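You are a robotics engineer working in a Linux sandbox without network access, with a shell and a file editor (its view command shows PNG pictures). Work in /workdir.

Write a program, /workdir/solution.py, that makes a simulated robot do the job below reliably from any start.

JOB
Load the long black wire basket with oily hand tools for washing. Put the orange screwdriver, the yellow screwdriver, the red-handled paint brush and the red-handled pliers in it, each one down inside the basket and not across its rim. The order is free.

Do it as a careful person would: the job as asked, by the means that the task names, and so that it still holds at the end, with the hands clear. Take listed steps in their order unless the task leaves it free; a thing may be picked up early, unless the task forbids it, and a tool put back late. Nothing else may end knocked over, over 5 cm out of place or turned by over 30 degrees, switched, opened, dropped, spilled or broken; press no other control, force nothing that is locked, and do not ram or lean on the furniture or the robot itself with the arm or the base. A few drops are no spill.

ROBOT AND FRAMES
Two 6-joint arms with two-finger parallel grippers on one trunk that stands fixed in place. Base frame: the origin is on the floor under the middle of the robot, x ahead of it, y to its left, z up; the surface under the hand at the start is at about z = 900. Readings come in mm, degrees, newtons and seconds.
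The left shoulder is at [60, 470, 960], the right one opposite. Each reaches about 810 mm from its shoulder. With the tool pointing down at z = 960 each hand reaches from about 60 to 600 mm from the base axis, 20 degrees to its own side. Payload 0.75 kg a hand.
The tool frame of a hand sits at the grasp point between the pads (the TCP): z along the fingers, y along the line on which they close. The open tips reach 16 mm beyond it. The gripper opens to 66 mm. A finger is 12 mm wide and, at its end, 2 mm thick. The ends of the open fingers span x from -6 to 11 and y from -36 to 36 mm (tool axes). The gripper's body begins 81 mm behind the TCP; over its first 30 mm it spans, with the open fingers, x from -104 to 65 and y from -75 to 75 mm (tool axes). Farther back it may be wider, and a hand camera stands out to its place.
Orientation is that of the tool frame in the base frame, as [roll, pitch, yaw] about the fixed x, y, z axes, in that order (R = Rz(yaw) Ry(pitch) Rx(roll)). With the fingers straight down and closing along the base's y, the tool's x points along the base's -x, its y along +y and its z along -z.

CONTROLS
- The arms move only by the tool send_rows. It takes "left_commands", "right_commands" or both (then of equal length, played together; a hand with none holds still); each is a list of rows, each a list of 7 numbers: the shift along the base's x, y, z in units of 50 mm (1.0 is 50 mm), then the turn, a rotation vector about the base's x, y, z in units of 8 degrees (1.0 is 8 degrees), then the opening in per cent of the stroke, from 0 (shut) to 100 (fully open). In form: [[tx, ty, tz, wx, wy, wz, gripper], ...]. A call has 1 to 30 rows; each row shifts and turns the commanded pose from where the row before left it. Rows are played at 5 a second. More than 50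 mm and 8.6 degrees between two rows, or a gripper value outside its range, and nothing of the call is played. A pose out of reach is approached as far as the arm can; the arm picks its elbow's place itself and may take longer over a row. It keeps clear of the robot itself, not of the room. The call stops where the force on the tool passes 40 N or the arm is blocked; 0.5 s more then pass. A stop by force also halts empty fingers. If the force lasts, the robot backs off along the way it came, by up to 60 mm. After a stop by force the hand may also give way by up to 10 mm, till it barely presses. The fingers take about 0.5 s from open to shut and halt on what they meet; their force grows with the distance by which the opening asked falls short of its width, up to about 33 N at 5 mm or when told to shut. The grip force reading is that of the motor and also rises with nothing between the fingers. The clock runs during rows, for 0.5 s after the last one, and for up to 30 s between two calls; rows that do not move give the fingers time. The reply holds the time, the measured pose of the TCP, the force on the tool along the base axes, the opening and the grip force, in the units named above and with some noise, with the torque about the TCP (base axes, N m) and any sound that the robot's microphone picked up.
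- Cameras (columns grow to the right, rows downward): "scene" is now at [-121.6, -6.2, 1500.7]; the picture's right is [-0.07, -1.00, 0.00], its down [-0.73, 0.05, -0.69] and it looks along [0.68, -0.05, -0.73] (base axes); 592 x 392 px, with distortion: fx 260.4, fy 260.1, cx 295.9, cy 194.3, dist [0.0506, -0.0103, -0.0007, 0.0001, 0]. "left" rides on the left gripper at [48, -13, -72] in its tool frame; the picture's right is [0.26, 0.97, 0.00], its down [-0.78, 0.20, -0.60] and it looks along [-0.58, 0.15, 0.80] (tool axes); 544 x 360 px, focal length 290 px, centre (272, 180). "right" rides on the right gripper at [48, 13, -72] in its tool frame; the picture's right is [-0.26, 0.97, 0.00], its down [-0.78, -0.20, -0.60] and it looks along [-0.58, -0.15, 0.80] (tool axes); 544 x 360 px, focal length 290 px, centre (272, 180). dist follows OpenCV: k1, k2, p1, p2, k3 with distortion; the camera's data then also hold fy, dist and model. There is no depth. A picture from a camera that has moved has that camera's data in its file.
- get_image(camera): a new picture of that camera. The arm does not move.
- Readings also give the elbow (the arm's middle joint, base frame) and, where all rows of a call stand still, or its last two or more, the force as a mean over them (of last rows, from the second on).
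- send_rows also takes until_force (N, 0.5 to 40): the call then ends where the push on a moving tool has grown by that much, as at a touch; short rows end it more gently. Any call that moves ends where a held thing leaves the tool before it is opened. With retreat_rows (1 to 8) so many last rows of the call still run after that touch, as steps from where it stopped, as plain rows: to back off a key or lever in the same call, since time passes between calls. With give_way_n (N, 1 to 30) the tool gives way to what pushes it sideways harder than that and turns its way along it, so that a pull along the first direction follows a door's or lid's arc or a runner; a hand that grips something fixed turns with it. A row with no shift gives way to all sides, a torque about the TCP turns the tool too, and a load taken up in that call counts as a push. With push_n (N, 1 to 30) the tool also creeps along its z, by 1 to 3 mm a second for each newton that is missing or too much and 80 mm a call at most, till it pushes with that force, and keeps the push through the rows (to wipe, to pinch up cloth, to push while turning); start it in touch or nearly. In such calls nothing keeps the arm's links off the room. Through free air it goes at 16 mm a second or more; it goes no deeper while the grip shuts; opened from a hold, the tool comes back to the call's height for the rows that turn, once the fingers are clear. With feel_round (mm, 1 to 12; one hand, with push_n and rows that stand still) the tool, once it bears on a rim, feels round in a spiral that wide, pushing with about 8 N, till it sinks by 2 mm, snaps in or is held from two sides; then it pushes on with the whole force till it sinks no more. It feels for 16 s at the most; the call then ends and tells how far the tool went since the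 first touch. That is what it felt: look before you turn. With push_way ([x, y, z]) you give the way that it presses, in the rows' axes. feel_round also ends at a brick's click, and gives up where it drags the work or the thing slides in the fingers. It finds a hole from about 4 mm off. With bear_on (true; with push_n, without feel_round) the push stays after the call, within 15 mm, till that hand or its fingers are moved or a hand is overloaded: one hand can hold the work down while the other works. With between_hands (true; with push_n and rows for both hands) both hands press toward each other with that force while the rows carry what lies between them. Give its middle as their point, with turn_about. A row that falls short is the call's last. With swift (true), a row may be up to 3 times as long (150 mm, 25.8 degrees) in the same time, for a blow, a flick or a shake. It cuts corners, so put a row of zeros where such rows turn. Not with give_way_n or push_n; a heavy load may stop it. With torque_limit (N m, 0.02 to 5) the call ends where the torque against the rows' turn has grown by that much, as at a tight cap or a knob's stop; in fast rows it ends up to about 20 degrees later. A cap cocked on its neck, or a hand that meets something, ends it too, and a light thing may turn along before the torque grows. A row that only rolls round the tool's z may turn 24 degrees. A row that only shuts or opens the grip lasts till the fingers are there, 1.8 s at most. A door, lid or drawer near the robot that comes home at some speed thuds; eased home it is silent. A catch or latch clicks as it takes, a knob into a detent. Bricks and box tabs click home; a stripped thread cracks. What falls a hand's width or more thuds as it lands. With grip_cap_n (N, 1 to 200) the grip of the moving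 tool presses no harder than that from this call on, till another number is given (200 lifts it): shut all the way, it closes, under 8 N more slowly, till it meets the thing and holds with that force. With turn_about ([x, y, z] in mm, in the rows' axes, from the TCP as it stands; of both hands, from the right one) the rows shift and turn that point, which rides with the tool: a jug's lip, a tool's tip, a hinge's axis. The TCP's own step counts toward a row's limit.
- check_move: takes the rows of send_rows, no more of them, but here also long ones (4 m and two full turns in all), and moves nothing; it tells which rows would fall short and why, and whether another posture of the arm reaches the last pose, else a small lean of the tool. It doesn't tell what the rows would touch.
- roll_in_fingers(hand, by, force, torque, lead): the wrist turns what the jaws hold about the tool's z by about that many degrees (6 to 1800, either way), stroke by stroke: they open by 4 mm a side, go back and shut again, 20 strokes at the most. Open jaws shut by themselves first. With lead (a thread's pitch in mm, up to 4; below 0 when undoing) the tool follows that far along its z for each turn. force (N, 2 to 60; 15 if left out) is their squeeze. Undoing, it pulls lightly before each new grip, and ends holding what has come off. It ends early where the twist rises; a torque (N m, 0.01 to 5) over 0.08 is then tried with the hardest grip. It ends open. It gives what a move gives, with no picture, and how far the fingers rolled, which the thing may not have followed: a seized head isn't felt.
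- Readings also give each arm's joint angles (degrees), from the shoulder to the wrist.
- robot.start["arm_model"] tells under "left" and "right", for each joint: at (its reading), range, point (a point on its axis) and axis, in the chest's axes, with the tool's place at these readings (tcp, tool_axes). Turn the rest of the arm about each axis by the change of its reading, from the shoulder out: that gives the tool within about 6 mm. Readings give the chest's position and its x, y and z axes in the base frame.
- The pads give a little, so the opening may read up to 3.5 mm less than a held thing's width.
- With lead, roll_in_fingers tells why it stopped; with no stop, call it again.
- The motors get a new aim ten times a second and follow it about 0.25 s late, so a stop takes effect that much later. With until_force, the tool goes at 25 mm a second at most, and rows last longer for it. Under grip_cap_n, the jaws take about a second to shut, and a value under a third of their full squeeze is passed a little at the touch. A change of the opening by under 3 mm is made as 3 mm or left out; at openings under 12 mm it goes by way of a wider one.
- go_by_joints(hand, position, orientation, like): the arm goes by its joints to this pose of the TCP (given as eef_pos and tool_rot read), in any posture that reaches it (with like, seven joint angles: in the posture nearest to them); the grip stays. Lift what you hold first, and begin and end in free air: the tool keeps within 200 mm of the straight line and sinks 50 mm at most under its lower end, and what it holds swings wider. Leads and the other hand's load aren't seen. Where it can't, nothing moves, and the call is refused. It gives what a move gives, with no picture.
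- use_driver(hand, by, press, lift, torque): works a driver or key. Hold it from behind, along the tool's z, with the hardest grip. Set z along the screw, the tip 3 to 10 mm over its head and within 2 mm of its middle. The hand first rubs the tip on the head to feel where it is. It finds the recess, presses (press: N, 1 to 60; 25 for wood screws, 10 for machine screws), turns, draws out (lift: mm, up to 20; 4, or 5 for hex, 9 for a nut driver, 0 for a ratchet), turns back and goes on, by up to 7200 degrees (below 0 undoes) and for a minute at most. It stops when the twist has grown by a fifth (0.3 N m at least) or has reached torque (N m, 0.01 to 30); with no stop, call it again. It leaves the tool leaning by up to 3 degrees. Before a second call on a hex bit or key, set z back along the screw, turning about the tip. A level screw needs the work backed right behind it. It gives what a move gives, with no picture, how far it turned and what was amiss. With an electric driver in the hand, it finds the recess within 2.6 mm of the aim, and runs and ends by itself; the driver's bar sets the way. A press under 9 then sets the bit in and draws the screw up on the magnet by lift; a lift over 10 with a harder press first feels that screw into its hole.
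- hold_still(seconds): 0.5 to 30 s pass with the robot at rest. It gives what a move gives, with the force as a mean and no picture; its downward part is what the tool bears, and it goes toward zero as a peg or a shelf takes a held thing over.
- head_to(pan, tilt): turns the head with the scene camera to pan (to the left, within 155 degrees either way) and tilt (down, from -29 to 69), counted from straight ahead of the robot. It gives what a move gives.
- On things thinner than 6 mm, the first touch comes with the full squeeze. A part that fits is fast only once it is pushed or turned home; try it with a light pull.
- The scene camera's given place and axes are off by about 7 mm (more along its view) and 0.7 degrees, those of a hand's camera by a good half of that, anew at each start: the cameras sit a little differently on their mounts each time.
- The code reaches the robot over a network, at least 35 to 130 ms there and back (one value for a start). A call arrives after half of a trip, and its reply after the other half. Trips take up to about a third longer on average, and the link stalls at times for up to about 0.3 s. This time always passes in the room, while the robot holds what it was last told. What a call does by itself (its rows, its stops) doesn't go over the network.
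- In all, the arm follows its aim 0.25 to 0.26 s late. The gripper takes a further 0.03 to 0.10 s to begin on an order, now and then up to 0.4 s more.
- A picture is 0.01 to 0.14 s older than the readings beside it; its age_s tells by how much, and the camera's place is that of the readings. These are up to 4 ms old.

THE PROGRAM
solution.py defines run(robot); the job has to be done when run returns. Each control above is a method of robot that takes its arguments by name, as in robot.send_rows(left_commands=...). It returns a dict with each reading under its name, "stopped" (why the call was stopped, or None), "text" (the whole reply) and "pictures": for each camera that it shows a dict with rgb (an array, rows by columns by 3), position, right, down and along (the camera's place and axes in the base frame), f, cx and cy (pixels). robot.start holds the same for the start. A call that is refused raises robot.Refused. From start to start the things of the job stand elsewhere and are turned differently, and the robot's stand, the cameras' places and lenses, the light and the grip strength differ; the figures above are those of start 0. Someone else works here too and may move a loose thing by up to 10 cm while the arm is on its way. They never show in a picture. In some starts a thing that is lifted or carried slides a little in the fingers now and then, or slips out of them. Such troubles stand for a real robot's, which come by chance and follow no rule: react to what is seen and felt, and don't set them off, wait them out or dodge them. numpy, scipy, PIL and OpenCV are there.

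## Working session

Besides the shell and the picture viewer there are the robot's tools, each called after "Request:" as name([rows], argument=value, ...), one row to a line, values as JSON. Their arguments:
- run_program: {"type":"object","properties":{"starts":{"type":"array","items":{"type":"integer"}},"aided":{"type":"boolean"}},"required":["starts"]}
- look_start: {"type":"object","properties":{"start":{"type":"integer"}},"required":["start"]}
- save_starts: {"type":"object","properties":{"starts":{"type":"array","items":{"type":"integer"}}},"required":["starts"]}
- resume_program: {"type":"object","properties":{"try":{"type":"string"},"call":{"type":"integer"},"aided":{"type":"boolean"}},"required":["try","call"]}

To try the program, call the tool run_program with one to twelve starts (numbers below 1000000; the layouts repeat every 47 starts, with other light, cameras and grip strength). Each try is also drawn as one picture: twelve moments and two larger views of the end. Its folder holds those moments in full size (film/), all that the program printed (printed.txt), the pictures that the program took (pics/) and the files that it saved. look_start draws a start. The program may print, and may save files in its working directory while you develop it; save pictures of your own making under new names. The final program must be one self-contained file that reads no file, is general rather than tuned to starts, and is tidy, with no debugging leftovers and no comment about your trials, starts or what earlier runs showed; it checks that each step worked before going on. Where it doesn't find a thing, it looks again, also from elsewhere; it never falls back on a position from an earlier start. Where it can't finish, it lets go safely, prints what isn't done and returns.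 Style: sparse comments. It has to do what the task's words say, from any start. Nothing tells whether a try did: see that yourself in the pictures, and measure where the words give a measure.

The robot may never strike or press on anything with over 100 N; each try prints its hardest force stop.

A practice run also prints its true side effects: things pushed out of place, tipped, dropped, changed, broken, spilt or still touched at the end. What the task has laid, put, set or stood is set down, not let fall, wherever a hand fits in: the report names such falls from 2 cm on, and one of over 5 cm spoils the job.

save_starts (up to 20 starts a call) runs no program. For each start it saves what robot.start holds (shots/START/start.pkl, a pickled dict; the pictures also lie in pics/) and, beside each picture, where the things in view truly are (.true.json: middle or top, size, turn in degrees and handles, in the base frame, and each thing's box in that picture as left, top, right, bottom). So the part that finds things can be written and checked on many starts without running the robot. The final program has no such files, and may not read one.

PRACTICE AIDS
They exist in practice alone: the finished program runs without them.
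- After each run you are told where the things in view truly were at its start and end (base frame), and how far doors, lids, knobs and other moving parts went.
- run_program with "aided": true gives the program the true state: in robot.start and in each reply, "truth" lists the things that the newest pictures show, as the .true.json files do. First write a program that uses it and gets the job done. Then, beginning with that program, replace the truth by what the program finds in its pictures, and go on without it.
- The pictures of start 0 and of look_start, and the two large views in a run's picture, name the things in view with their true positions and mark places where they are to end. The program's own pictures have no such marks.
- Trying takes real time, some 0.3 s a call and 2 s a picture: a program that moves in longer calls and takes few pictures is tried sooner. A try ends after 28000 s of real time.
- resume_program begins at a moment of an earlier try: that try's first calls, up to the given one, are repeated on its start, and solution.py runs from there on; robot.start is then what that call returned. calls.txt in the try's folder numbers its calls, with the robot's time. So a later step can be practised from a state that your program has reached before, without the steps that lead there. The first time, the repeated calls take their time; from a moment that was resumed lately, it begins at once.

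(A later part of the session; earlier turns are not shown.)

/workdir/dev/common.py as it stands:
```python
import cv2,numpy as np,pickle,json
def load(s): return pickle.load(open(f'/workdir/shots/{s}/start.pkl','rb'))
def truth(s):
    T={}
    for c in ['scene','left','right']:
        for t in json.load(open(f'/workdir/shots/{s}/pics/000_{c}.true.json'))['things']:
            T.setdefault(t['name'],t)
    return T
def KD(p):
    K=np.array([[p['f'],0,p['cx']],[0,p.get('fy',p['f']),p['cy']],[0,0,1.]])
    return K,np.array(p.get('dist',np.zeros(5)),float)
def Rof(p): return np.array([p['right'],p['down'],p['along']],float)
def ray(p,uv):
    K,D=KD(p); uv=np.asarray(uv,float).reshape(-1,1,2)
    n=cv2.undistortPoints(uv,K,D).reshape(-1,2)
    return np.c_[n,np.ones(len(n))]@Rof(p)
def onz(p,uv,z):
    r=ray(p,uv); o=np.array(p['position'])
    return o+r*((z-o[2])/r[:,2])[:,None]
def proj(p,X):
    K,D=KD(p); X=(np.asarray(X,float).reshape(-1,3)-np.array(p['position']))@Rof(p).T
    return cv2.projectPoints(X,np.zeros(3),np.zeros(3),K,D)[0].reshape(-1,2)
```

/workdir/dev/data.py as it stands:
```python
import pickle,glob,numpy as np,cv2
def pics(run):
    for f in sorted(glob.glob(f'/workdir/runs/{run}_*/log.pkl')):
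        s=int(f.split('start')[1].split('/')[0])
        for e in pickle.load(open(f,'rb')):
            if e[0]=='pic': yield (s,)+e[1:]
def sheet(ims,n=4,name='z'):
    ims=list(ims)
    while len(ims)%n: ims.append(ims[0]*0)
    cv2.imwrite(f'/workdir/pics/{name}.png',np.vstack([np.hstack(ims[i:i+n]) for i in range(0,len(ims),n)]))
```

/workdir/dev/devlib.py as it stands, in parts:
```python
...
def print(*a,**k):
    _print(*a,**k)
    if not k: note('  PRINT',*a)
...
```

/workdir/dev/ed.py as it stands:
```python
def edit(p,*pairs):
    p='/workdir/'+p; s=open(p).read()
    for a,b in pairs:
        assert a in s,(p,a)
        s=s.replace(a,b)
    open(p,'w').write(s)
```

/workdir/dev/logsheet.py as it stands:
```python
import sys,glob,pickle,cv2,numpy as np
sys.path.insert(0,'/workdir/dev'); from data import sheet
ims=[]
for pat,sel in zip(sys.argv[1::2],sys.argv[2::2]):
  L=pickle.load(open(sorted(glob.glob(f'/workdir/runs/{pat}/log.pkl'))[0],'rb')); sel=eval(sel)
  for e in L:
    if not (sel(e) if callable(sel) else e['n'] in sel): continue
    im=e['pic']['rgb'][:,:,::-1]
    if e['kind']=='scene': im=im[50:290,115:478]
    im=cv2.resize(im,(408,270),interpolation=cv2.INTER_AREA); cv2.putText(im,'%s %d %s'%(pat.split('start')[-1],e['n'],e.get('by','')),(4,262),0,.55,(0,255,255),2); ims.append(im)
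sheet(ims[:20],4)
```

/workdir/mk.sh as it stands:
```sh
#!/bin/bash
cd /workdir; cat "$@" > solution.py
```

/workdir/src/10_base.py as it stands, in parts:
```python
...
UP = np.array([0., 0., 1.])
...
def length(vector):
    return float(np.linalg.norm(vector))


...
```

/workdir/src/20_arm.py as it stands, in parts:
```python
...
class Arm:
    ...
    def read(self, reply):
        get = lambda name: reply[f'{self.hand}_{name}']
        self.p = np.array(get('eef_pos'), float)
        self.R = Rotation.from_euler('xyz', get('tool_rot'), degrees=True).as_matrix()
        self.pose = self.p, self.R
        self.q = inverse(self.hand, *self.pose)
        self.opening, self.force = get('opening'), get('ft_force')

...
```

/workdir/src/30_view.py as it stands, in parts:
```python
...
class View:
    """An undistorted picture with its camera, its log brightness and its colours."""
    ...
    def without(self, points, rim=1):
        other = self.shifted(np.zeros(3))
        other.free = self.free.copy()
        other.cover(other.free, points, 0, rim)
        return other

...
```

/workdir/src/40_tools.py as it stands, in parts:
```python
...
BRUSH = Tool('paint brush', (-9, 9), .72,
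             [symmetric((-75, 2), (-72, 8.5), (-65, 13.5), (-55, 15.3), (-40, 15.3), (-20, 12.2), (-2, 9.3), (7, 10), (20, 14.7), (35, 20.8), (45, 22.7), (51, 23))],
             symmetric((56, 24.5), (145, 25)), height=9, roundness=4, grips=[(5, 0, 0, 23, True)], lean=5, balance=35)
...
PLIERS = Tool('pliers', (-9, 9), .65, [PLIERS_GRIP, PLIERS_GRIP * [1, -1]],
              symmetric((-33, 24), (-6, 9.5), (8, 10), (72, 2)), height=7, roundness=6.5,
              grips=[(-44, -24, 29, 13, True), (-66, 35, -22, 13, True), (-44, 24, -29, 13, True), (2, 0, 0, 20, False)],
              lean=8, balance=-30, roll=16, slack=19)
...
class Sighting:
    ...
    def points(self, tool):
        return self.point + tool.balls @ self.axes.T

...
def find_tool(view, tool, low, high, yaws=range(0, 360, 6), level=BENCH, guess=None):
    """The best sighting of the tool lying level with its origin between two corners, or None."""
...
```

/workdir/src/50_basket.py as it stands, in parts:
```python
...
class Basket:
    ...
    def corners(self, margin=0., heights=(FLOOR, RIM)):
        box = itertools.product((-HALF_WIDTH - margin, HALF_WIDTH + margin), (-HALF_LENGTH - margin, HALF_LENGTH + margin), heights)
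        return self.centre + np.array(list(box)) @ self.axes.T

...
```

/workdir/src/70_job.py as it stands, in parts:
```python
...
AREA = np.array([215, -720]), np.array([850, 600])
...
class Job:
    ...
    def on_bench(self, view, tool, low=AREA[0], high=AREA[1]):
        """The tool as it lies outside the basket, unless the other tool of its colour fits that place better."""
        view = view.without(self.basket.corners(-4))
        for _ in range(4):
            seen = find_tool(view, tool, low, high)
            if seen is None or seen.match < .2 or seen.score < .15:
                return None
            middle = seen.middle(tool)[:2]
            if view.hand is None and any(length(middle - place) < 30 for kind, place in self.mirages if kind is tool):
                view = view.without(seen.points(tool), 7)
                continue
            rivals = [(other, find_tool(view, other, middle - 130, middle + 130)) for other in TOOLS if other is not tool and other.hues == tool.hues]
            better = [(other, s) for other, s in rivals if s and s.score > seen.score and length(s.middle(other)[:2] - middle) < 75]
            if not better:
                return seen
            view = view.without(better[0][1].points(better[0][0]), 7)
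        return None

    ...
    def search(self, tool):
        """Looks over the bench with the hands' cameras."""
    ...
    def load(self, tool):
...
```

View /workdir/pics/z.png

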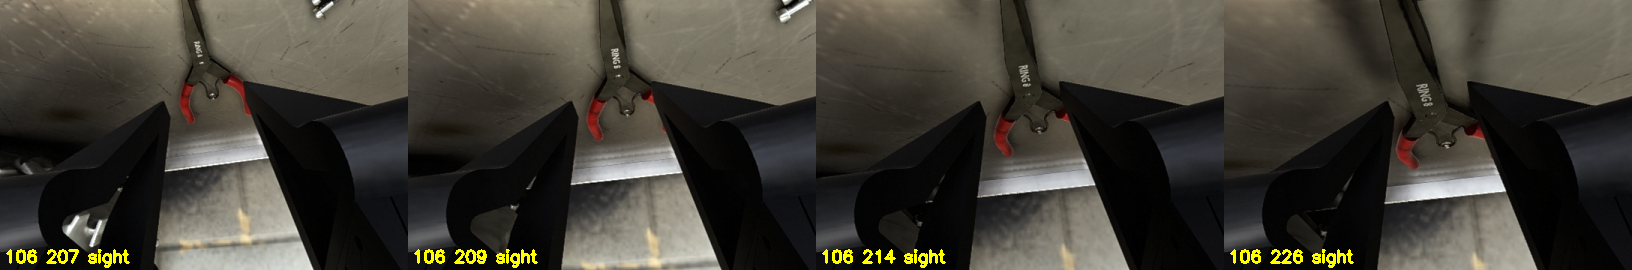

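```bash
cd /workdir && sed -n 36,54p runs/031_start115/notes.txt | cut -c1-220
```

```text
103  159s check_hold  H(left pai t-33 l0 -) m 1.00 op 24.2 p[ 420.  247. 1070.] T([399.0, 238.0, 1066.0] yaw -164 tilt 1 z [1056.0, 1075.0])
107  172s check_hold  H(left pai t-33 l0 -) m 0.98 op 24.0 p[ 442.  -50. 1173.] T([439.0, -36.0, 1148.0] yaw 93 tilt 24 z [1095.0, 1201.0])
107  172s fit_to_basket [-3.   6.  -3.   1.7 -0.1  1.6] [ 0.  49.2  0.   0.  10.   0.   0.   0. ] 
113  176s check_hold  H(left pai t-33 l0 -) m 1.00 op 23.8 p[ 450.  -56. 1145.] T([448.0, -42.0, 1119.0] yaw 88 tilt 26 z [1063.0, 1176.0])
113  176s fit_to_basket [-3.9  6.1 -3.3  1.9  0.4  1.6] [ 0.  68.5  0.   0.  12.   0.   0.   0. ] 
118  179s check_hold  H(left pai t-33 l0 -) m 1.00 op 23.8 p[ 448.  -84. 1104.] T([446.0, -69.0, 1078.0] yaw 88 tilt 27 z [1021.0, 1135.0])
118  179s fit_to_basket [-5.   4.8 -2.7  0.2  0.7  0.8] [  0.  107.5   0.    6.3   0.    0.    0.    0. ] 
131  194s put_in - D(c212 [ 444.  -52. 1145.]->[ 445. -112. 1046.] z[ 0. -9. -5.]) T([445.0, -116.0, 943.0] yaw 90 tilt 3 z [929.0, 956.0])
134  203s locate S([ 691. -520.  909.] 124 seen 1.00 m 0.60 f 0.43 st 0 sc 0.74) paint brush T([445.0, -116.0, 943.0] yaw 90 tilt 3 z [929.0, 956.0])
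134  203s plan_pick H(right pai t-33 l0 -) S([ 691. -520.  909.] 124 seen 1.00 m 0.60 f 0.43 st 0 sc 0.74)
139  214s sight S([ 712. -554.  909.] -48 seen 0.62 m 0.45 f 0.15 st 0 sc 0.31) 
139  214s plan_pick H(right pai t-33 l0 +) S([ 698. -529.  909.] -48 seen 0.62 m 0.45 f 0.15 st 0 sc 0.31)
143  218s sight - 
  PRINT paint brush: it was not seen from above
149  235s fit_to_basket [ 3.5 -4.9 -5.   1.3  1.8  3.6] [229.8 217.7   0.  185.5 125.4  61.9   0.   47.1] 
149  235s inspect  B([444. -77.] 0.7 0.62) offset [-1.1 -3.7  0. ] contents [499, 5252, 0, 5371]
149  235s on_rim - 
149  235s locate - paint brush T([445.0, -116.0, 943.0] yaw 90 tilt 3 z [929.0, 956.0])
151  241s locate S([ 298. -389.  912.] 94 seen 1.00 m 0.87 f 0.84 st 0 sc 1.37) yellow screwdriver T([301.0, -352.0, 913.0] yaw 90 tilt 2 z [898.0, 929.0])
```

```bash
cd /workdir && cat > dev/t_leads.py <<'E'
import re,glob,numpy as np
real=[];false=[]
for f in sorted(glob.glob('/workdir/runs/0[23][0-9]_*/notes.txt')):
    if int(f.split('/')[-2][:3])<22: continue
    for l in open(f):
        m=re.search(r'locate (UP)?S\(\[ *([-\d.]+) +([-\d.]+) +([-\d.]+)\] \S+ seen (\S+) m (\S+) f (\S+) st (\S+) sc (\S+)\) (.*?) T\(\[(\S+), (\S+), (\S+)\]',l)
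        if m:
            x,y,z,seen,mm,fl,st,sc=map(float,m.groups()[1:9]); T=np.array(list(map(float,m.groups()[10:13])))
            (real if np.hypot(x-T[0],y-T[1])<90 else false).append((f.split('/')[-2],l.split()[0],m.group(10),seen,mm,fl,sc))
print(len(real),len(false))
for r in false: print('FALSE',r)
for r in sorted(real,key=lambda r:r[-1])[:25]: print('real',r)
E
python3 dev/t_leads.py; grep -n "locate.*pliers" runs/031_start115/notes.txt | cut -c1-200
```

```text
318 14
FALSE ('023_start47', '136', 'yellow screwdriver', 1.0, 0.8, 0.69, 1.17)
FALSE ('023_start47', '181', 'yellow screwdriver', 1.0, 0.84, 0.75, 1.25)
FALSE ('025_start50', '14', 'orange screwdriver', 1.0, 0.29, 0.34, 0.45)
FALSE ('025_start50', '105', 'orange screwdriver', 0.99, 0.48, 0.5, 0.76)
FALSE ('026_start52', '155', 'yellow screwdriver', 1.0, 0.91, 0.8, 1.49)
FALSE ('026_start57', '188', 'yellow screwdriver', 1.0, 0.92, 0.84, 1.5)
FALSE ('026_start58', '129', 'yellow screwdriver', 1.0, 0.81, 0.73, 1.29)
FALSE ('027_start50', '14', 'orange screwdriver', 1.0, 0.3, 0.34, 0.45)
FALSE ('028_start65', '16', 'orange screwdriver', 1.0, 0.5, 0.51, 0.81)
FALSE ('028_start66', '195', 'yellow screwdriver', 1.0, 0.8, 0.71, 1.21)
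FALSE ('028_start71', '299', 'pliers', 0.49, 0.79, 0.17, 0.55)
FALSE ('028_start74', '13', 'orange screwdriver', 1.0, 0.56, 0.54, 0.84)
FALSE ('029_start117', '221', 'yellow screwdriver', 1.0, 0.85, 0.74, 1.25)
FALSE ('031_start115', '134', 'paint brush', 1.0, 0.6, 0.43, 0.74)
real ('028_start70', '14', 'orange screwdriver', 1.0, 0.41, 0.36, 0.44)
real ('029_start70', '14', 'orange screwdriver', 1.0, 0.4, 0.36, 0.44)
real ('031_start70', '14', 'orange screwdriver', 1.0, 0.41, 0.37, 0.45)
real ('029_start96', '14', 'orange screwdriver', 1.0, 0.3, 0.45, 0.54)
real ('028_start70', '279', 'pliers', 0.54, 0.7, 0.16, 0.55)
real ('027_start51', '269', 'pliers', 0.96, 0.62, 0.25, 0.57)
real ('026_start51', '223', 'pliers', 0.96, 0.62, 0.24, 0.58)
real ('026_start51', '281', 'pliers', 1.0, 0.67, 0.11, 0.6)
real ('026_start54', '14', 'orange screwdriver', 1.0, 0.41, 0.34, 0.6)
real ('026_start52', '14', 'orange screwdriver', 1.0, 0.42, 0.41, 0.62)
real ('026_start62', '14', 'orange screwdriver', 0.87, 0.4, 0.49, 0.63)
real ('029_start117', '14', 'orange screwdriver', 1.0, 0.44, 0.47, 0.65)
real ('029_start117', '53', 'orange screwdriver', 1.0, 0.44, 0.46, 0.67)
real ('026_start48', '12', 'orange screwdriver', 1.0, 0.38, 0.39, 0.69)
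real ('027_start57', '16', 'orange screwdriver', 1.0, 0.46, 0.47, 0.7)
real ('029_start117', '287', 'pliers', 1.0, 0.73, 0.11, 0.7)
real ('026_start57', '16', 'orange screwdriver', 1.0, 0.46, 0.47, 0.71)
real ('031_start78', '14', 'orange screwdriver', 1.0, 0.49, 0.38, 0.71)
real ('028_start67', '14', 'orange screwdriver', 1.0, 0.42, 0.41, 0.72)
real ('028_start69', '228', 'pliers', 0.43, 0.81, 0.26, 0.73)
real ('028_start69', '303', 'pliers', 0.46, 0.77, 0.26, 0.73)
real ('029_start78', '16', 'orange screwdriver', 1.0, 0.49, 0.39, 0.73)
real ('025_start53', '298', 'pliers', 0.8, 0.7, 0.28, 0.74)
real ('031_start118', '14', 'orange screwdriver', 1.0, 0.44, 0.42, 0.74)
real ('028_start69', '265', 'pliers', 0.46, 0.78, 0.27, 0.75)
79:234  359s locate S([ 633. -477.  907.] 112 seen 0.87 m 0.95 f 0.75 st 0 sc 1.53) pliers T([633.0, -513.0, 906.0] yaw 8 tilt 0 z [899.0, 914.0])
99:301  443s locate - pliers T([439.0, -97.0, 955.0] yaw -18 tilt 9 z [929.0, 981.0])
```

```bash
cd /workdir && python3 dev/logsheet.py 031_start115 'range(132,146)' && python3 - <<'E'
import pickle,cv2
L=pickle.load(open('/workdir/runs/031_start115/log.pkl','rb'))
e=[e for e in L if e['n']==134][0]
im=e['pic']['rgb'][:,:,::-1]
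z=cv2.imread('/workdir/pics/z.png')
a=cv2.resize(im[60:260,300:592],None,fx=3,fy=3,interpolation=cv2.INTER_CUBIC)
import numpy as np
W=max(a.shape[1],z.shape[1]); pad=lambda x:np.pad(x,((0,0),(0,W-x.shape[1]),(0,0)))
cv2.imwrite('/workdir/pics/z.png',np.vstack([pad(a),pad(z)]))
E
```

```text
(no output)
```

View /workdir/pics/z.png

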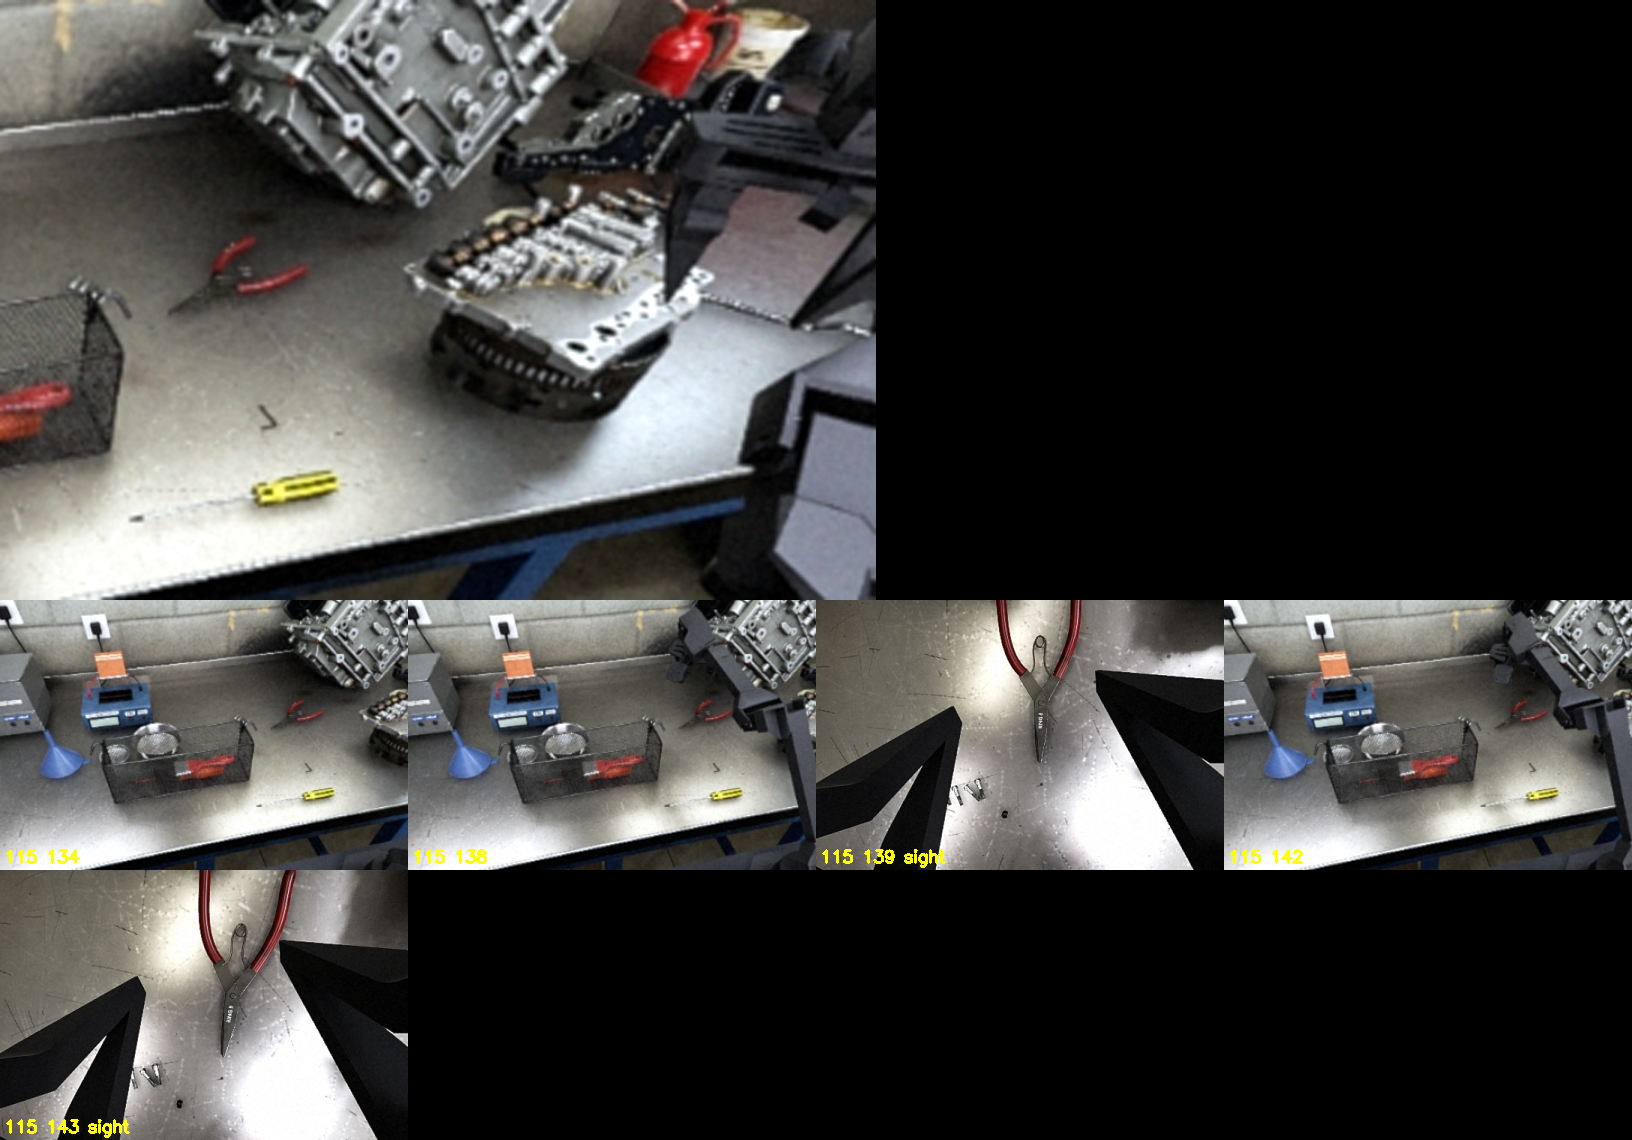

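```bash
cd /workdir && cat dev/lib.py | head -30; cat > dev/t_rival.py <<'E'
exec(open('/workdir/dev/lib.py').read())
L=pickle.load(open('/workdir/runs/031_start115/log.pkl','rb'))
e=[e for e in L if e['n']==134][0]
v=View(e['pic']); v.free=e['free'].astype(np.float32)
b=Basket(np.array([444.,-77,0]),.7)
view=v.without(b.corners(-4))
for _ in range(4):
    seen=find_tool(view,BRUSH,*AREA); print('brush',seen.point,seen.yaw,seen.match,seen.fill,seen.score)
    middle=seen.middle(BRUSH)[:2]
    s=find_tool(view,PLIERS,middle-130,middle+130); print('  pliers',s.point,s.yaw,s.match,s.fill,s.score,length(s.middle(PLIERS)[:2]-middle))
    view=view.without(s.points(PLIERS),7)
E
python3 dev/t_rival.py
```

```text
import sys,glob,time; sys.path.insert(0,'/workdir/dev')
import common
from data import *
for _f in sorted(glob.glob('/workdir/src/[1-7]*.py')): exec(compile(open(_f).read(),_f,'exec'))
np.set_printoptions(precision=1,suppress=True,linewidth=200)
NAME={'orange screwdriver':(ORANGE,-30),'yellow screwdriver':(YELLOW,-36.5),'paint brush':(BRUSH,-35),'ring pliers':(PLIERS,0)}
def true_pose(T,n):
    t=T[n]
    if n=='ring pliers': return np.array(t['centre'])+rot_z(t['yaw'])@np.array([-2.1,41.2,0]),t['yaw']+105
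    return np.array(t['centre'])+rot_z(t['yaw'])[:,0]*NAME[n][1],t['yaw']
class FakeRobot:
    def __init__(s,n): s.start=common.load(n)
    def get_image(s,camera): return {'pictures':{camera:s.pic}}
def draw_tool(im,v,tool,point,yaw,col=(0,255,0),k=1):
    for p in tool.handle+[tool.blade]:
        X=point+np.pad(p,((0,0),(0,1)))@rot_z(yaw).T
        cv2.polylines(im,[np.rint(v.project(X).clip(-2000,2000)*k*8).astype(np.int32)],True,col,1,cv2.LINE_AA,3)
import pickle
BYNAME={t.name:t for t in TOOLS}
def logs(pat):
    for f in sorted(glob.glob(f'/workdir/runs/{pat}*/log.pkl')):
        s=int(f.split('start')[1].split('/')[0])
        for e in pickle.load(open(f,'rb')):
            if isinstance(e,dict): e['start']=s; e['run']=f.split('/')[-2]; yield e
_cams={}
def hand_view(e):
    if e['hand'] not in _cams: _cams[e['hand']]=HandCamera(Arm(FakeRobot(0),e['hand']))
    c=_cams[e['hand']]; _v=View(e['pic']); c.place,c.axes=(_v.place-e['pose'][0])@e['pose'][1],e['pose'][1].T@_v.axes; c.arm.opening=e['opening']; c.votes=-((c.SHIFTS-e['shift'])**2).sum(1)
    v=c.study(View(e['pic']),False); v.R=v.axes@c.axes.T; return v
def draw_sighting(im,v,tool,f,col=(0,255,0),k=1):
brush [ 690.3 -524.3  909. ] 123.41831260134751 0.601741969028366 0.42855057 0.7342710272873781
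  pliers [ 628.9 -472.6  907. ] 114.83965947414225 0.568339929348085 0.3556662 0.6980891420288438 36.26004456142016Traceback (most recent call last):
  File "/workdir/dev/t_rival.py", line 8, in <module>
    seen=find_tool(view,BRUSH,*AREA); print('brush',seen.point,seen.yaw,seen.match,seen.fill,seen.score)
                                                    ^^^^^^^^^^
AttributeError: 'NoneType' object has no attribute 'point'
```

```bash
cd /workdir && python3 - <<'E'
import sys
sys.path.insert(0,'/workdir/dev')
from ed import edit
edit('src/70_job.py',("""        view = view.without(self.basket.corners(-4))
        for _ in range(4):
            seen = find_tool""","""        view = view.without(self.basket.corners(-4))
        odds = lambda kind, s: s.score - .15 * (kind in self.lifted)
        for _ in range(4):
            seen = find_tool"""),
("""if s and s.score > seen.score and length""","""if s and odds(other, s) > odds(tool, seen) and length"""))
E
./mk.sh src/*.py && python3 - <<'E'
import ast,collections,re
src=open('/workdir/solution.py').read(); T=ast.parse(src)
loads=collections.Counter(); stores=collections.Counter()
for n in ast.walk(T):
    if isinstance(n,ast.Name): (loads if isinstance(n.ctx,ast.Load) else stores)[n.id]+=1
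    if isinstance(n,ast.Attribute): (loads if isinstance(n.ctx,ast.Load) else stores)[n.attr]+=1
    if isinstance(n,(ast.FunctionDef,ast.ClassDef)): stores[n.name]+=1
    if isinstance(n,ast.alias): stores[n.asname or n.name]+=1
print('never loaded',[k for k in stores if not loads[k]])
for f in ast.walk(T):
    if isinstance(f,ast.FunctionDef):
        L={n.id for n in ast.walk(f) if isinstance(n,ast.Name) and isinstance(n.ctx,ast.Load)}
        S={n.id for n in ast.walk(f) if isinstance(n,ast.Name) and isinstance(n.ctx,ast.Store)}|{a.arg for a in f.args.args}
        if S-L-{'_','self'}: print(f.name,S-L-{'_','self'})
print(max(len(l) for l in src.split('\n')), sum(len(l)>140 for l in src.split('\n')), len(src.split('\n')))
print(len([l for l in src.split('\n') if '#' in l]))
E
```

```text
never loaded ['__init__', '__post_init__', '_']
165 12 1441
37
```

```bash
cd /workdir && cat dev/t_last.py | head -30; python3 dev/t_last.py 031 2>&1 | tail -60
```

```text
exec(open('/workdir/dev/lib.py').read())
ims=[]
for run,ns in eval(sys.argv[1]):
  L=pickle.load(open(f'/workdir/runs/{run}/log.pkl','rb')); N={int(l.split()[0]):l for l in open(f'/workdir/runs/{run}/notes.txt') if ' sight S' in l}
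  import re
  for e in L:
    if e['kind']=='hand' and e['n'] in ns:
        tool=BYNAME[e['hold'][0]]; v=hand_view(e)
        m=[float(x) for x in re.findall(r'-?\d+\.?\d*',N[e['n']].split('S(')[1])]
        im=e['pic']['rgb'][:,:,::-1].copy(); draw_sighting(im,v,tool,Sighting(np.array(m[:3]),rot_z(m[3]))); cv2.putText(im,'%s %d'%(run[-2:],e['n']),(4,350),0,.7,(0,255,255),2); ims.append(im)
        ims.append(np.repeat((v.paint(tool,np.array(m[:3]))*255).astype(np.uint8)[...,None],3,2))
sheet(ims,4)
Traceback (most recent call last):
  File "/workdir/dev/t_last.py", line 3, in <module>
    for run,ns in eval(sys.argv[1]):
                  ~~~~^^^^^^^^^^^^^
  File "<string>", line 1
    031
    ^
SyntaxError: leading zeros in decimal integer literals are not permitted; use an 0o prefix for octal integers
```

```bash
cd /workdir && cat > dev/t_end.py <<'E'
import sys,glob,pickle,cv2,numpy as np
sys.path.insert(0,'/workdir/dev'); from data import sheet
ims=[]
for f in sorted(glob.glob(f'/workdir/runs/{sys.argv[1]}*/log.pkl')):
    L=pickle.load(open(f,'rb')); s=f.split('/')[-2]
    T=L[-1]['truth']
    print(s,[(n[:3],T[n]['foot_top_z'],round(T[n]['tilt'])) for n in ('orange screwdriver','paint brush','yellow screwdriver','ring pliers') if n in T])
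    e=[e for e in L if e['kind']=='hand'][-1]
    im=cv2.resize(e['pic']['rgb'][:,:,::-1],(408,270),interpolation=cv2.INTER_AREA); cv2.putText(im,s,(4,262),0,.55,(0,255,255),2); ims.append(im)
sheet(ims[:20],4)
E
python3 dev/t_end.py 031; python3 dev/t_end.py '02[5-9]' | awk '{print}' | python3 -c "
import sys,re
for l in sys.stdin:
    tops=[float(x) for x in re.findall(r'\[[\d.]+, ([\d.]+)\]',l)]
    if tops and max(tops)>1020: print(l.strip())
"; python3 dev/t_end.py 031 >/dev/null
```

```text
031_start106 [('ora', [904.0, 935.0], 90), ('pai', [904.0, 921.0], 0), ('yel', [911.0, 946.0], 5), ('rin', [897.0, 979.0], 20)]
031_start112 [('ora', [882.0, 944.0], 174), ('pai', [902.0, 959.0], 11), ('yel', [900.0, 926.0], 90), ('rin', [901.0, 970.0], 14)]
031_start115 [('ora', [900.0, 948.0], 3), ('pai', [931.0, 953.0], 2), ('yel', [904.0, 924.0], 90), ('rin', [929.0, 981.0], 9)]
031_start118 [('ora', [900.0, 948.0], 3), ('pai', [915.0, 970.0], 166), ('yel', [944.0, 985.0], 100), ('rin', [898.0, 1006.0], 25)]
031_start124 [('ora', [901.0, 941.0], 1), ('pai', [899.0, 973.0], 29), ('yel', [904.0, 924.0], 90), ('rin', [895.0, 970.0], 25)]
031_start129 [('ora', [902.0, 940.0], 1), ('pai', [898.0, 958.0], 11), ('yel', [929.0, 983.0], 20), ('rin', [897.0, 949.0], 124)]
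031_start70 [('ora', [903.0, 941.0], 1), ('pai', [894.0, 949.0], 32), ('yel', [902.0, 1031.0], 32), ('rin', [894.0, 951.0], 34)]
031_start77 [('ora', [901.0, 941.0], 1), ('pai', [891.0, 964.0], 90), ('yel', [899.0, 926.0], 90), ('rin', [901.0, 960.0], 11)]
031_start78 [('ora', [904.0, 935.0], 90), ('pai', [891.0, 964.0], 91), ('yel', [904.0, 924.0], 90), ('rin', [926.0, 955.0], 10)]
031_start80 [('ora', [904.0, 935.0], 90), ('pai', [891.0, 965.0], 88), ('yel', [933.0, 964.0], 2), ('rin', [896.0, 949.0], 45)]
031_start82 [('ora', [894.0, 940.0], 90), ('pai', [904.0, 921.0], 0), ('yel', [902.0, 946.0], 28), ('rin', [911.0, 952.0], 8)]
031_start94 [('ora', [901.0, 940.0], 1), ('pai', [898.0, 956.0], 11), ('yel', [918.0, 943.0], 179), ('rin', [927.0, 960.0], 15)]
025_start50 [('ora', [893.0, 941.0], 90), ('pai', [891.0, 964.0], 89), ('yel', [904.0, 955.0], 90), ('rin', [879.0, 1040.0], 81)]
028_start74 [('ora', [900.0, 948.0], 3), ('pai', [892.0, 956.0], 43), ('yel', [904.0, 962.0], 90), ('rin', [881.0, 1033.0], 66)]
029_start70 [('ora', [901.0, 941.0], 1), ('pai', [902.0, 921.0], 179), ('yel', [902.0, 1030.0], 33), ('rin', [891.0, 964.0], 41)]
029_start81 [('ora', [904.0, 935.0], 90), ('pai', [898.0, 935.0], 5), ('yel', [902.0, 1063.0], 43), ('rin', [901.0, 980.0], 16)]
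```

View /workdir/pics/z.png

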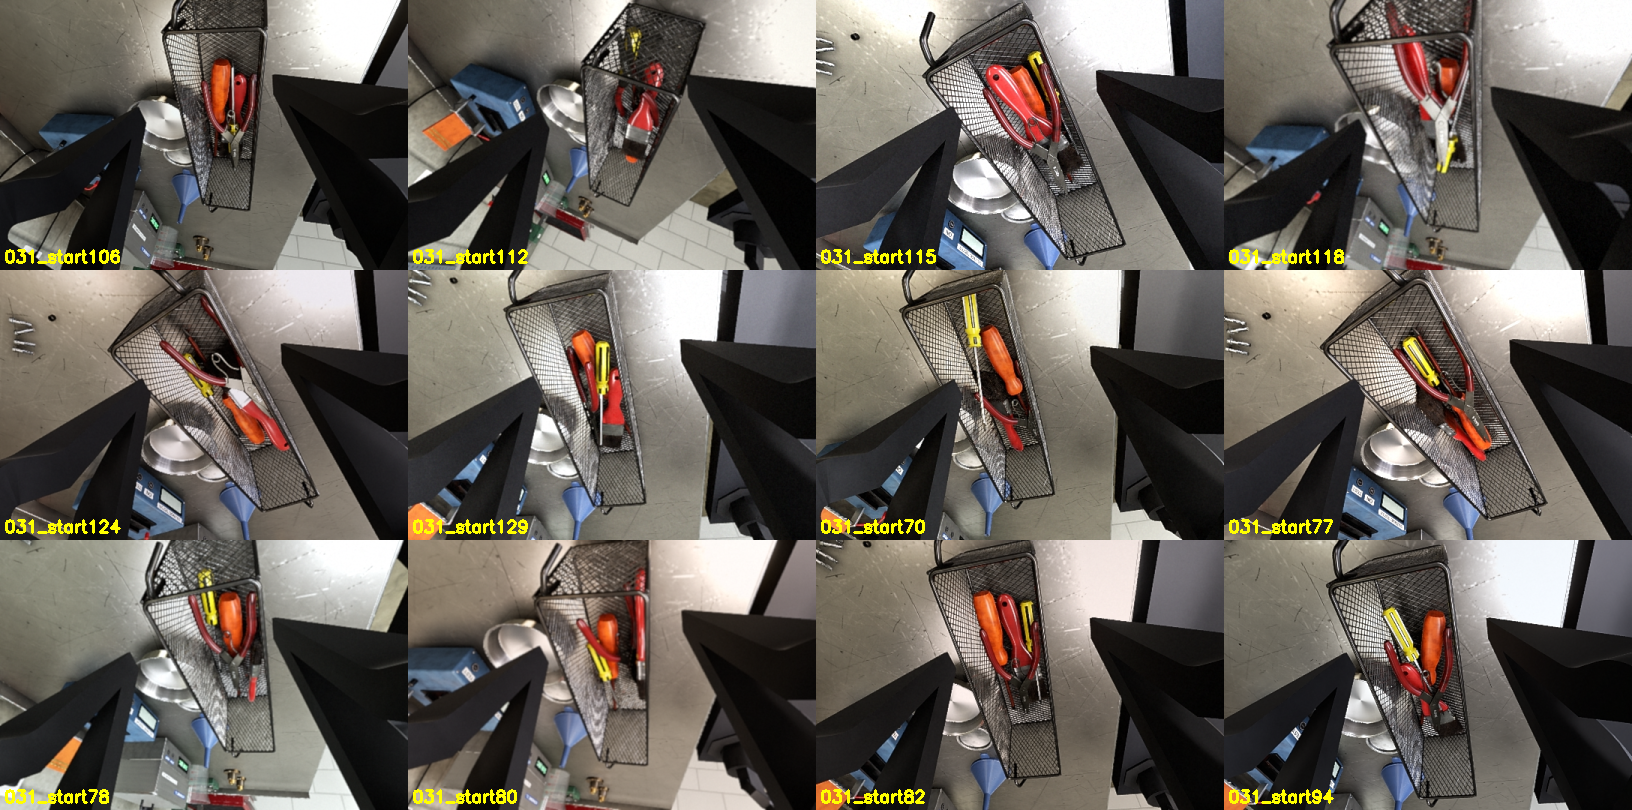

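```bash
cd /workdir && for r in 031_start70 029_start81; do echo $r; grep "put_in\|BASKET" runs/$r/notes.txt | cut -c1-200; grep "check_hold.*yel" runs/$r/notes.txt | cut -c1-200; done; python3 - <<'E'
import glob,re
for f in sorted(glob.glob('/workdir/runs/0[23][0-9]_*/notes.txt')):
    if int(f.split('/')[-2][:3])<25: continue
    for l in open(f):
        if 'put_in' in l:
            m=re.search(r'z \[(\S+), (\S+)\]',l)
            if m and float(m.group(2))>1000: print(f.split('/')[-2],l.strip()[:170])
E
python3 dev/logsheet.py 029_start81 "lambda e:e.get('by')=='look_at'" 031_start70 "lambda e:e.get('by')=='look_at' and e['n']>150"
```

```text
031_start70
  3 BASKET B([ 451. -125.] -0.2 0.69) None
 82  121s put_in - D(c138 [ 442. -330. 1161.]->[ 442. -162. 1021.] z[  1.  -1. -10.]) T([444.0, -122.0, 924.0] yaw 90 tilt 3 z [900.0, 948.0])
144  202s put_in - D(c170 [ 444.   84. 1140.]->[ 444.  -41. 1036.] z[ 3. -6. -8.]) T([467.0, -71.0, 924.0] yaw -88 tilt 41 z [893.0, 955.0])
209  289s put_in - D(c145 [ 444. -222. 1117.]->[ 444. -222. 1007.] z[  0.   1. -10.]) T([449.0, -215.0, 969.0] yaw 90 tilt 33 z [902.0, 1035.0])
271  378s put_in - D(c141 [ 450. -203. 1175.]->[ 450. -124. 1044.] z[ 6. -1. -8.]) T([418.0, -74.0, 923.0] yaw -5 tilt 34 z [894.0, 951.0])
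181  258s check_hold  H(right yel t22 l0 +) m 0.91 op 16.0 p[ 345. -395. 1074.] T([347.0, -427.0, 1072.0] yaw -87 tilt 2 z [1057.0, 1087.0])
185  268s check_hold  H(right yel t22 l0 +) m 0.98 op 16.0 p[ 446. -219. 1118.] T([445.0, -189.0, 1132.0] yaw 89 tilt 34 z [1064.0, 1200.0])
191  271s check_hold  H(right yel t22 l0 +) m 0.91 op 16.0 p[ 446. -221. 1120.] T([444.0, -191.0, 1134.0] yaw 91 tilt 35 z [1065.0, 1202.0])
196  274s check_hold  H(right yel t22 l0 +) m 0.87 op 16.0 p[ 443. -222. 1070.] T([442.0, -192.0, 1084.0] yaw 91 tilt 34 z [1016.0, 1152.0])
029_start81
  3 BASKET B([ 456. -136.] -0.5 0.66) [445.0, -130.0, 905.0]
110  162s put_in - D(c170 [ 445. -184. 1135.]->[ 445. -184. 1028.] z[-1.  4. -9.]) T([433.0, -125.0, 920.0] yaw 83 tilt 90 z [904.0, 935.0])
175  258s put_in - D(c164 [ 443.   73. 1165.]->[ 441.  -74. 1042.] z[ 3. -7. -7.]) T([466.0, -104.0, 912.0] yaw -94 tilt 0 z [904.0, 921.0])
249  348s put_in - D(c131 [ 443. -178. 1174.]->[ 443. -178. 1027.] z[ 1.  5. -9.]) T([464.0, -18.0, 982.0] yaw 69 tilt 43 z [902.0, 1062.0])
313  443s put_in - D(c141 [ 450. -205. 1175.]->[ 451. -126. 1044.] z[ 6. -1. -8.]) T([446.0, -134.0, 940.0] yaw 6 tilt 16 z [901.0, 980.0])
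224  320s check_hold  H(right yel t-11 l15 +) m 0.85 op 16.0 p[ 477. -461. 1077.] T([434.0, -457.0, 1072.0] yaw 179 tilt 14 z [1052.0, 1091.0])
227  325s check_hold  H(right yel t-11 l15 +) m 0.70 op 15.6 p[ 439. -176. 1208.] T([436.0, -205.0, 1180.0] yaw -93 tilt 34 z [1112.0, 1248.0])
231  328s check_hold  H(right yel t-11 l15 +) m 0.73 op 15.6 p[ 446. -174. 1177.] T([444.0, -203.0, 1150.0] yaw -92 tilt 34 z [1081.0, 1218.0])
236  332s check_hold  H(right yel t-11 l15 +) m 0.79 op 15.6 p[ 445. -175. 1111.] T([444.0, -203.0, 1084.0] yaw -93 tilt 34 z [1016.0, 1152.0])
025_start50 460  704s put_in - D(c159 [ 438. -174. 1190.]->[ 438. -174. 1069.] z[ 8.  2. -5.]) T([463.0, -169.0, 960.0] yaw 106 tilt 81 z [879.0, 1040.0])
028_start74 317  468s put_in - D(c159 [ 479. -115. 1190.]->[ 479. -115. 1069.] z[ 8.  2. -5.]) T([476.0, -124.0, 957.0] yaw 114 tilt 66 z [881.0, 1033.0])
029_start70 224  313s put_in - D(c145 [ 443. -221. 1117.]->[ 443. -221. 1007.] z[  0.   1. -10.]) T([450.0, -213.0, 966.0] yaw 89 tilt 31 z [902.0, 1029.0])
029_start73 419  546s put_in - D(c140 [ 446. -197. 1173.]->[ 446. -197. 1044.] z[ 6.  0. -8.]) T([452.0, -184.0, 941.0] yaw 116 tilt 74 z [879.0, 1002.0])
029_start81 249  348s put_in - D(c131 [ 443. -178. 1174.]->[ 443. -178. 1027.] z[ 1.  5. -9.]) T([464.0, -18.0, 982.0] yaw 69 tilt 43 z [902.0, 1062.0])
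031_start118 271  389s put_in - D(c183 [ 523.  -97. 1148.]->[ 523.  -97. 1053.] z[ 7.  4. -6.]) T([492.0, -101.0, 952.0] yaw -20 tilt 25 z [898.0, 1006.0])
031_start70 209  289s put_in - D(c145 [ 444. -222. 1117.]->[ 444. -222. 1007.] z[  0.   1. -10.]) T([449.0, -215.0, 969.0] yaw 90 tilt 33 z [902.0, 1035.0])
031_start94 209  290s put_in - D(c114 [ 456. -306. 1151.]->[ 457. -131. 1005.] z[  2.  -1. -10.]) T([466.0, -94.0, 955.0] yaw 99 tilt 91 z [904.0, 1006.0])
```

View /workdir/pics/z.png

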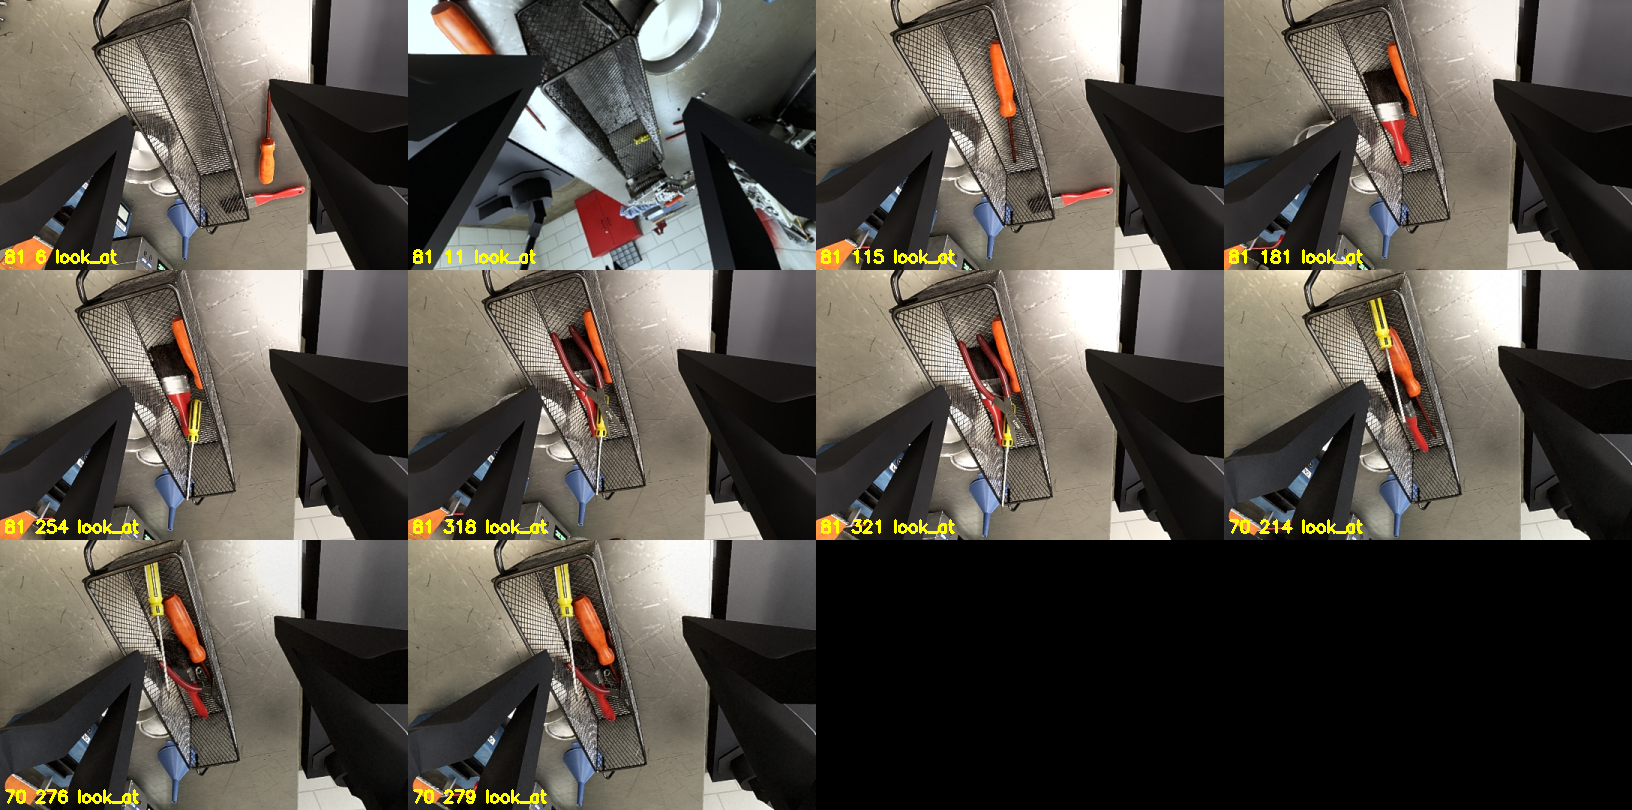

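```bash
cd /workdir && ./mk.sh src/*.py dev/devlib.py && python3 -c "import ast;ast.parse(open('solution.py').read())"
```

```text
(no output)
```

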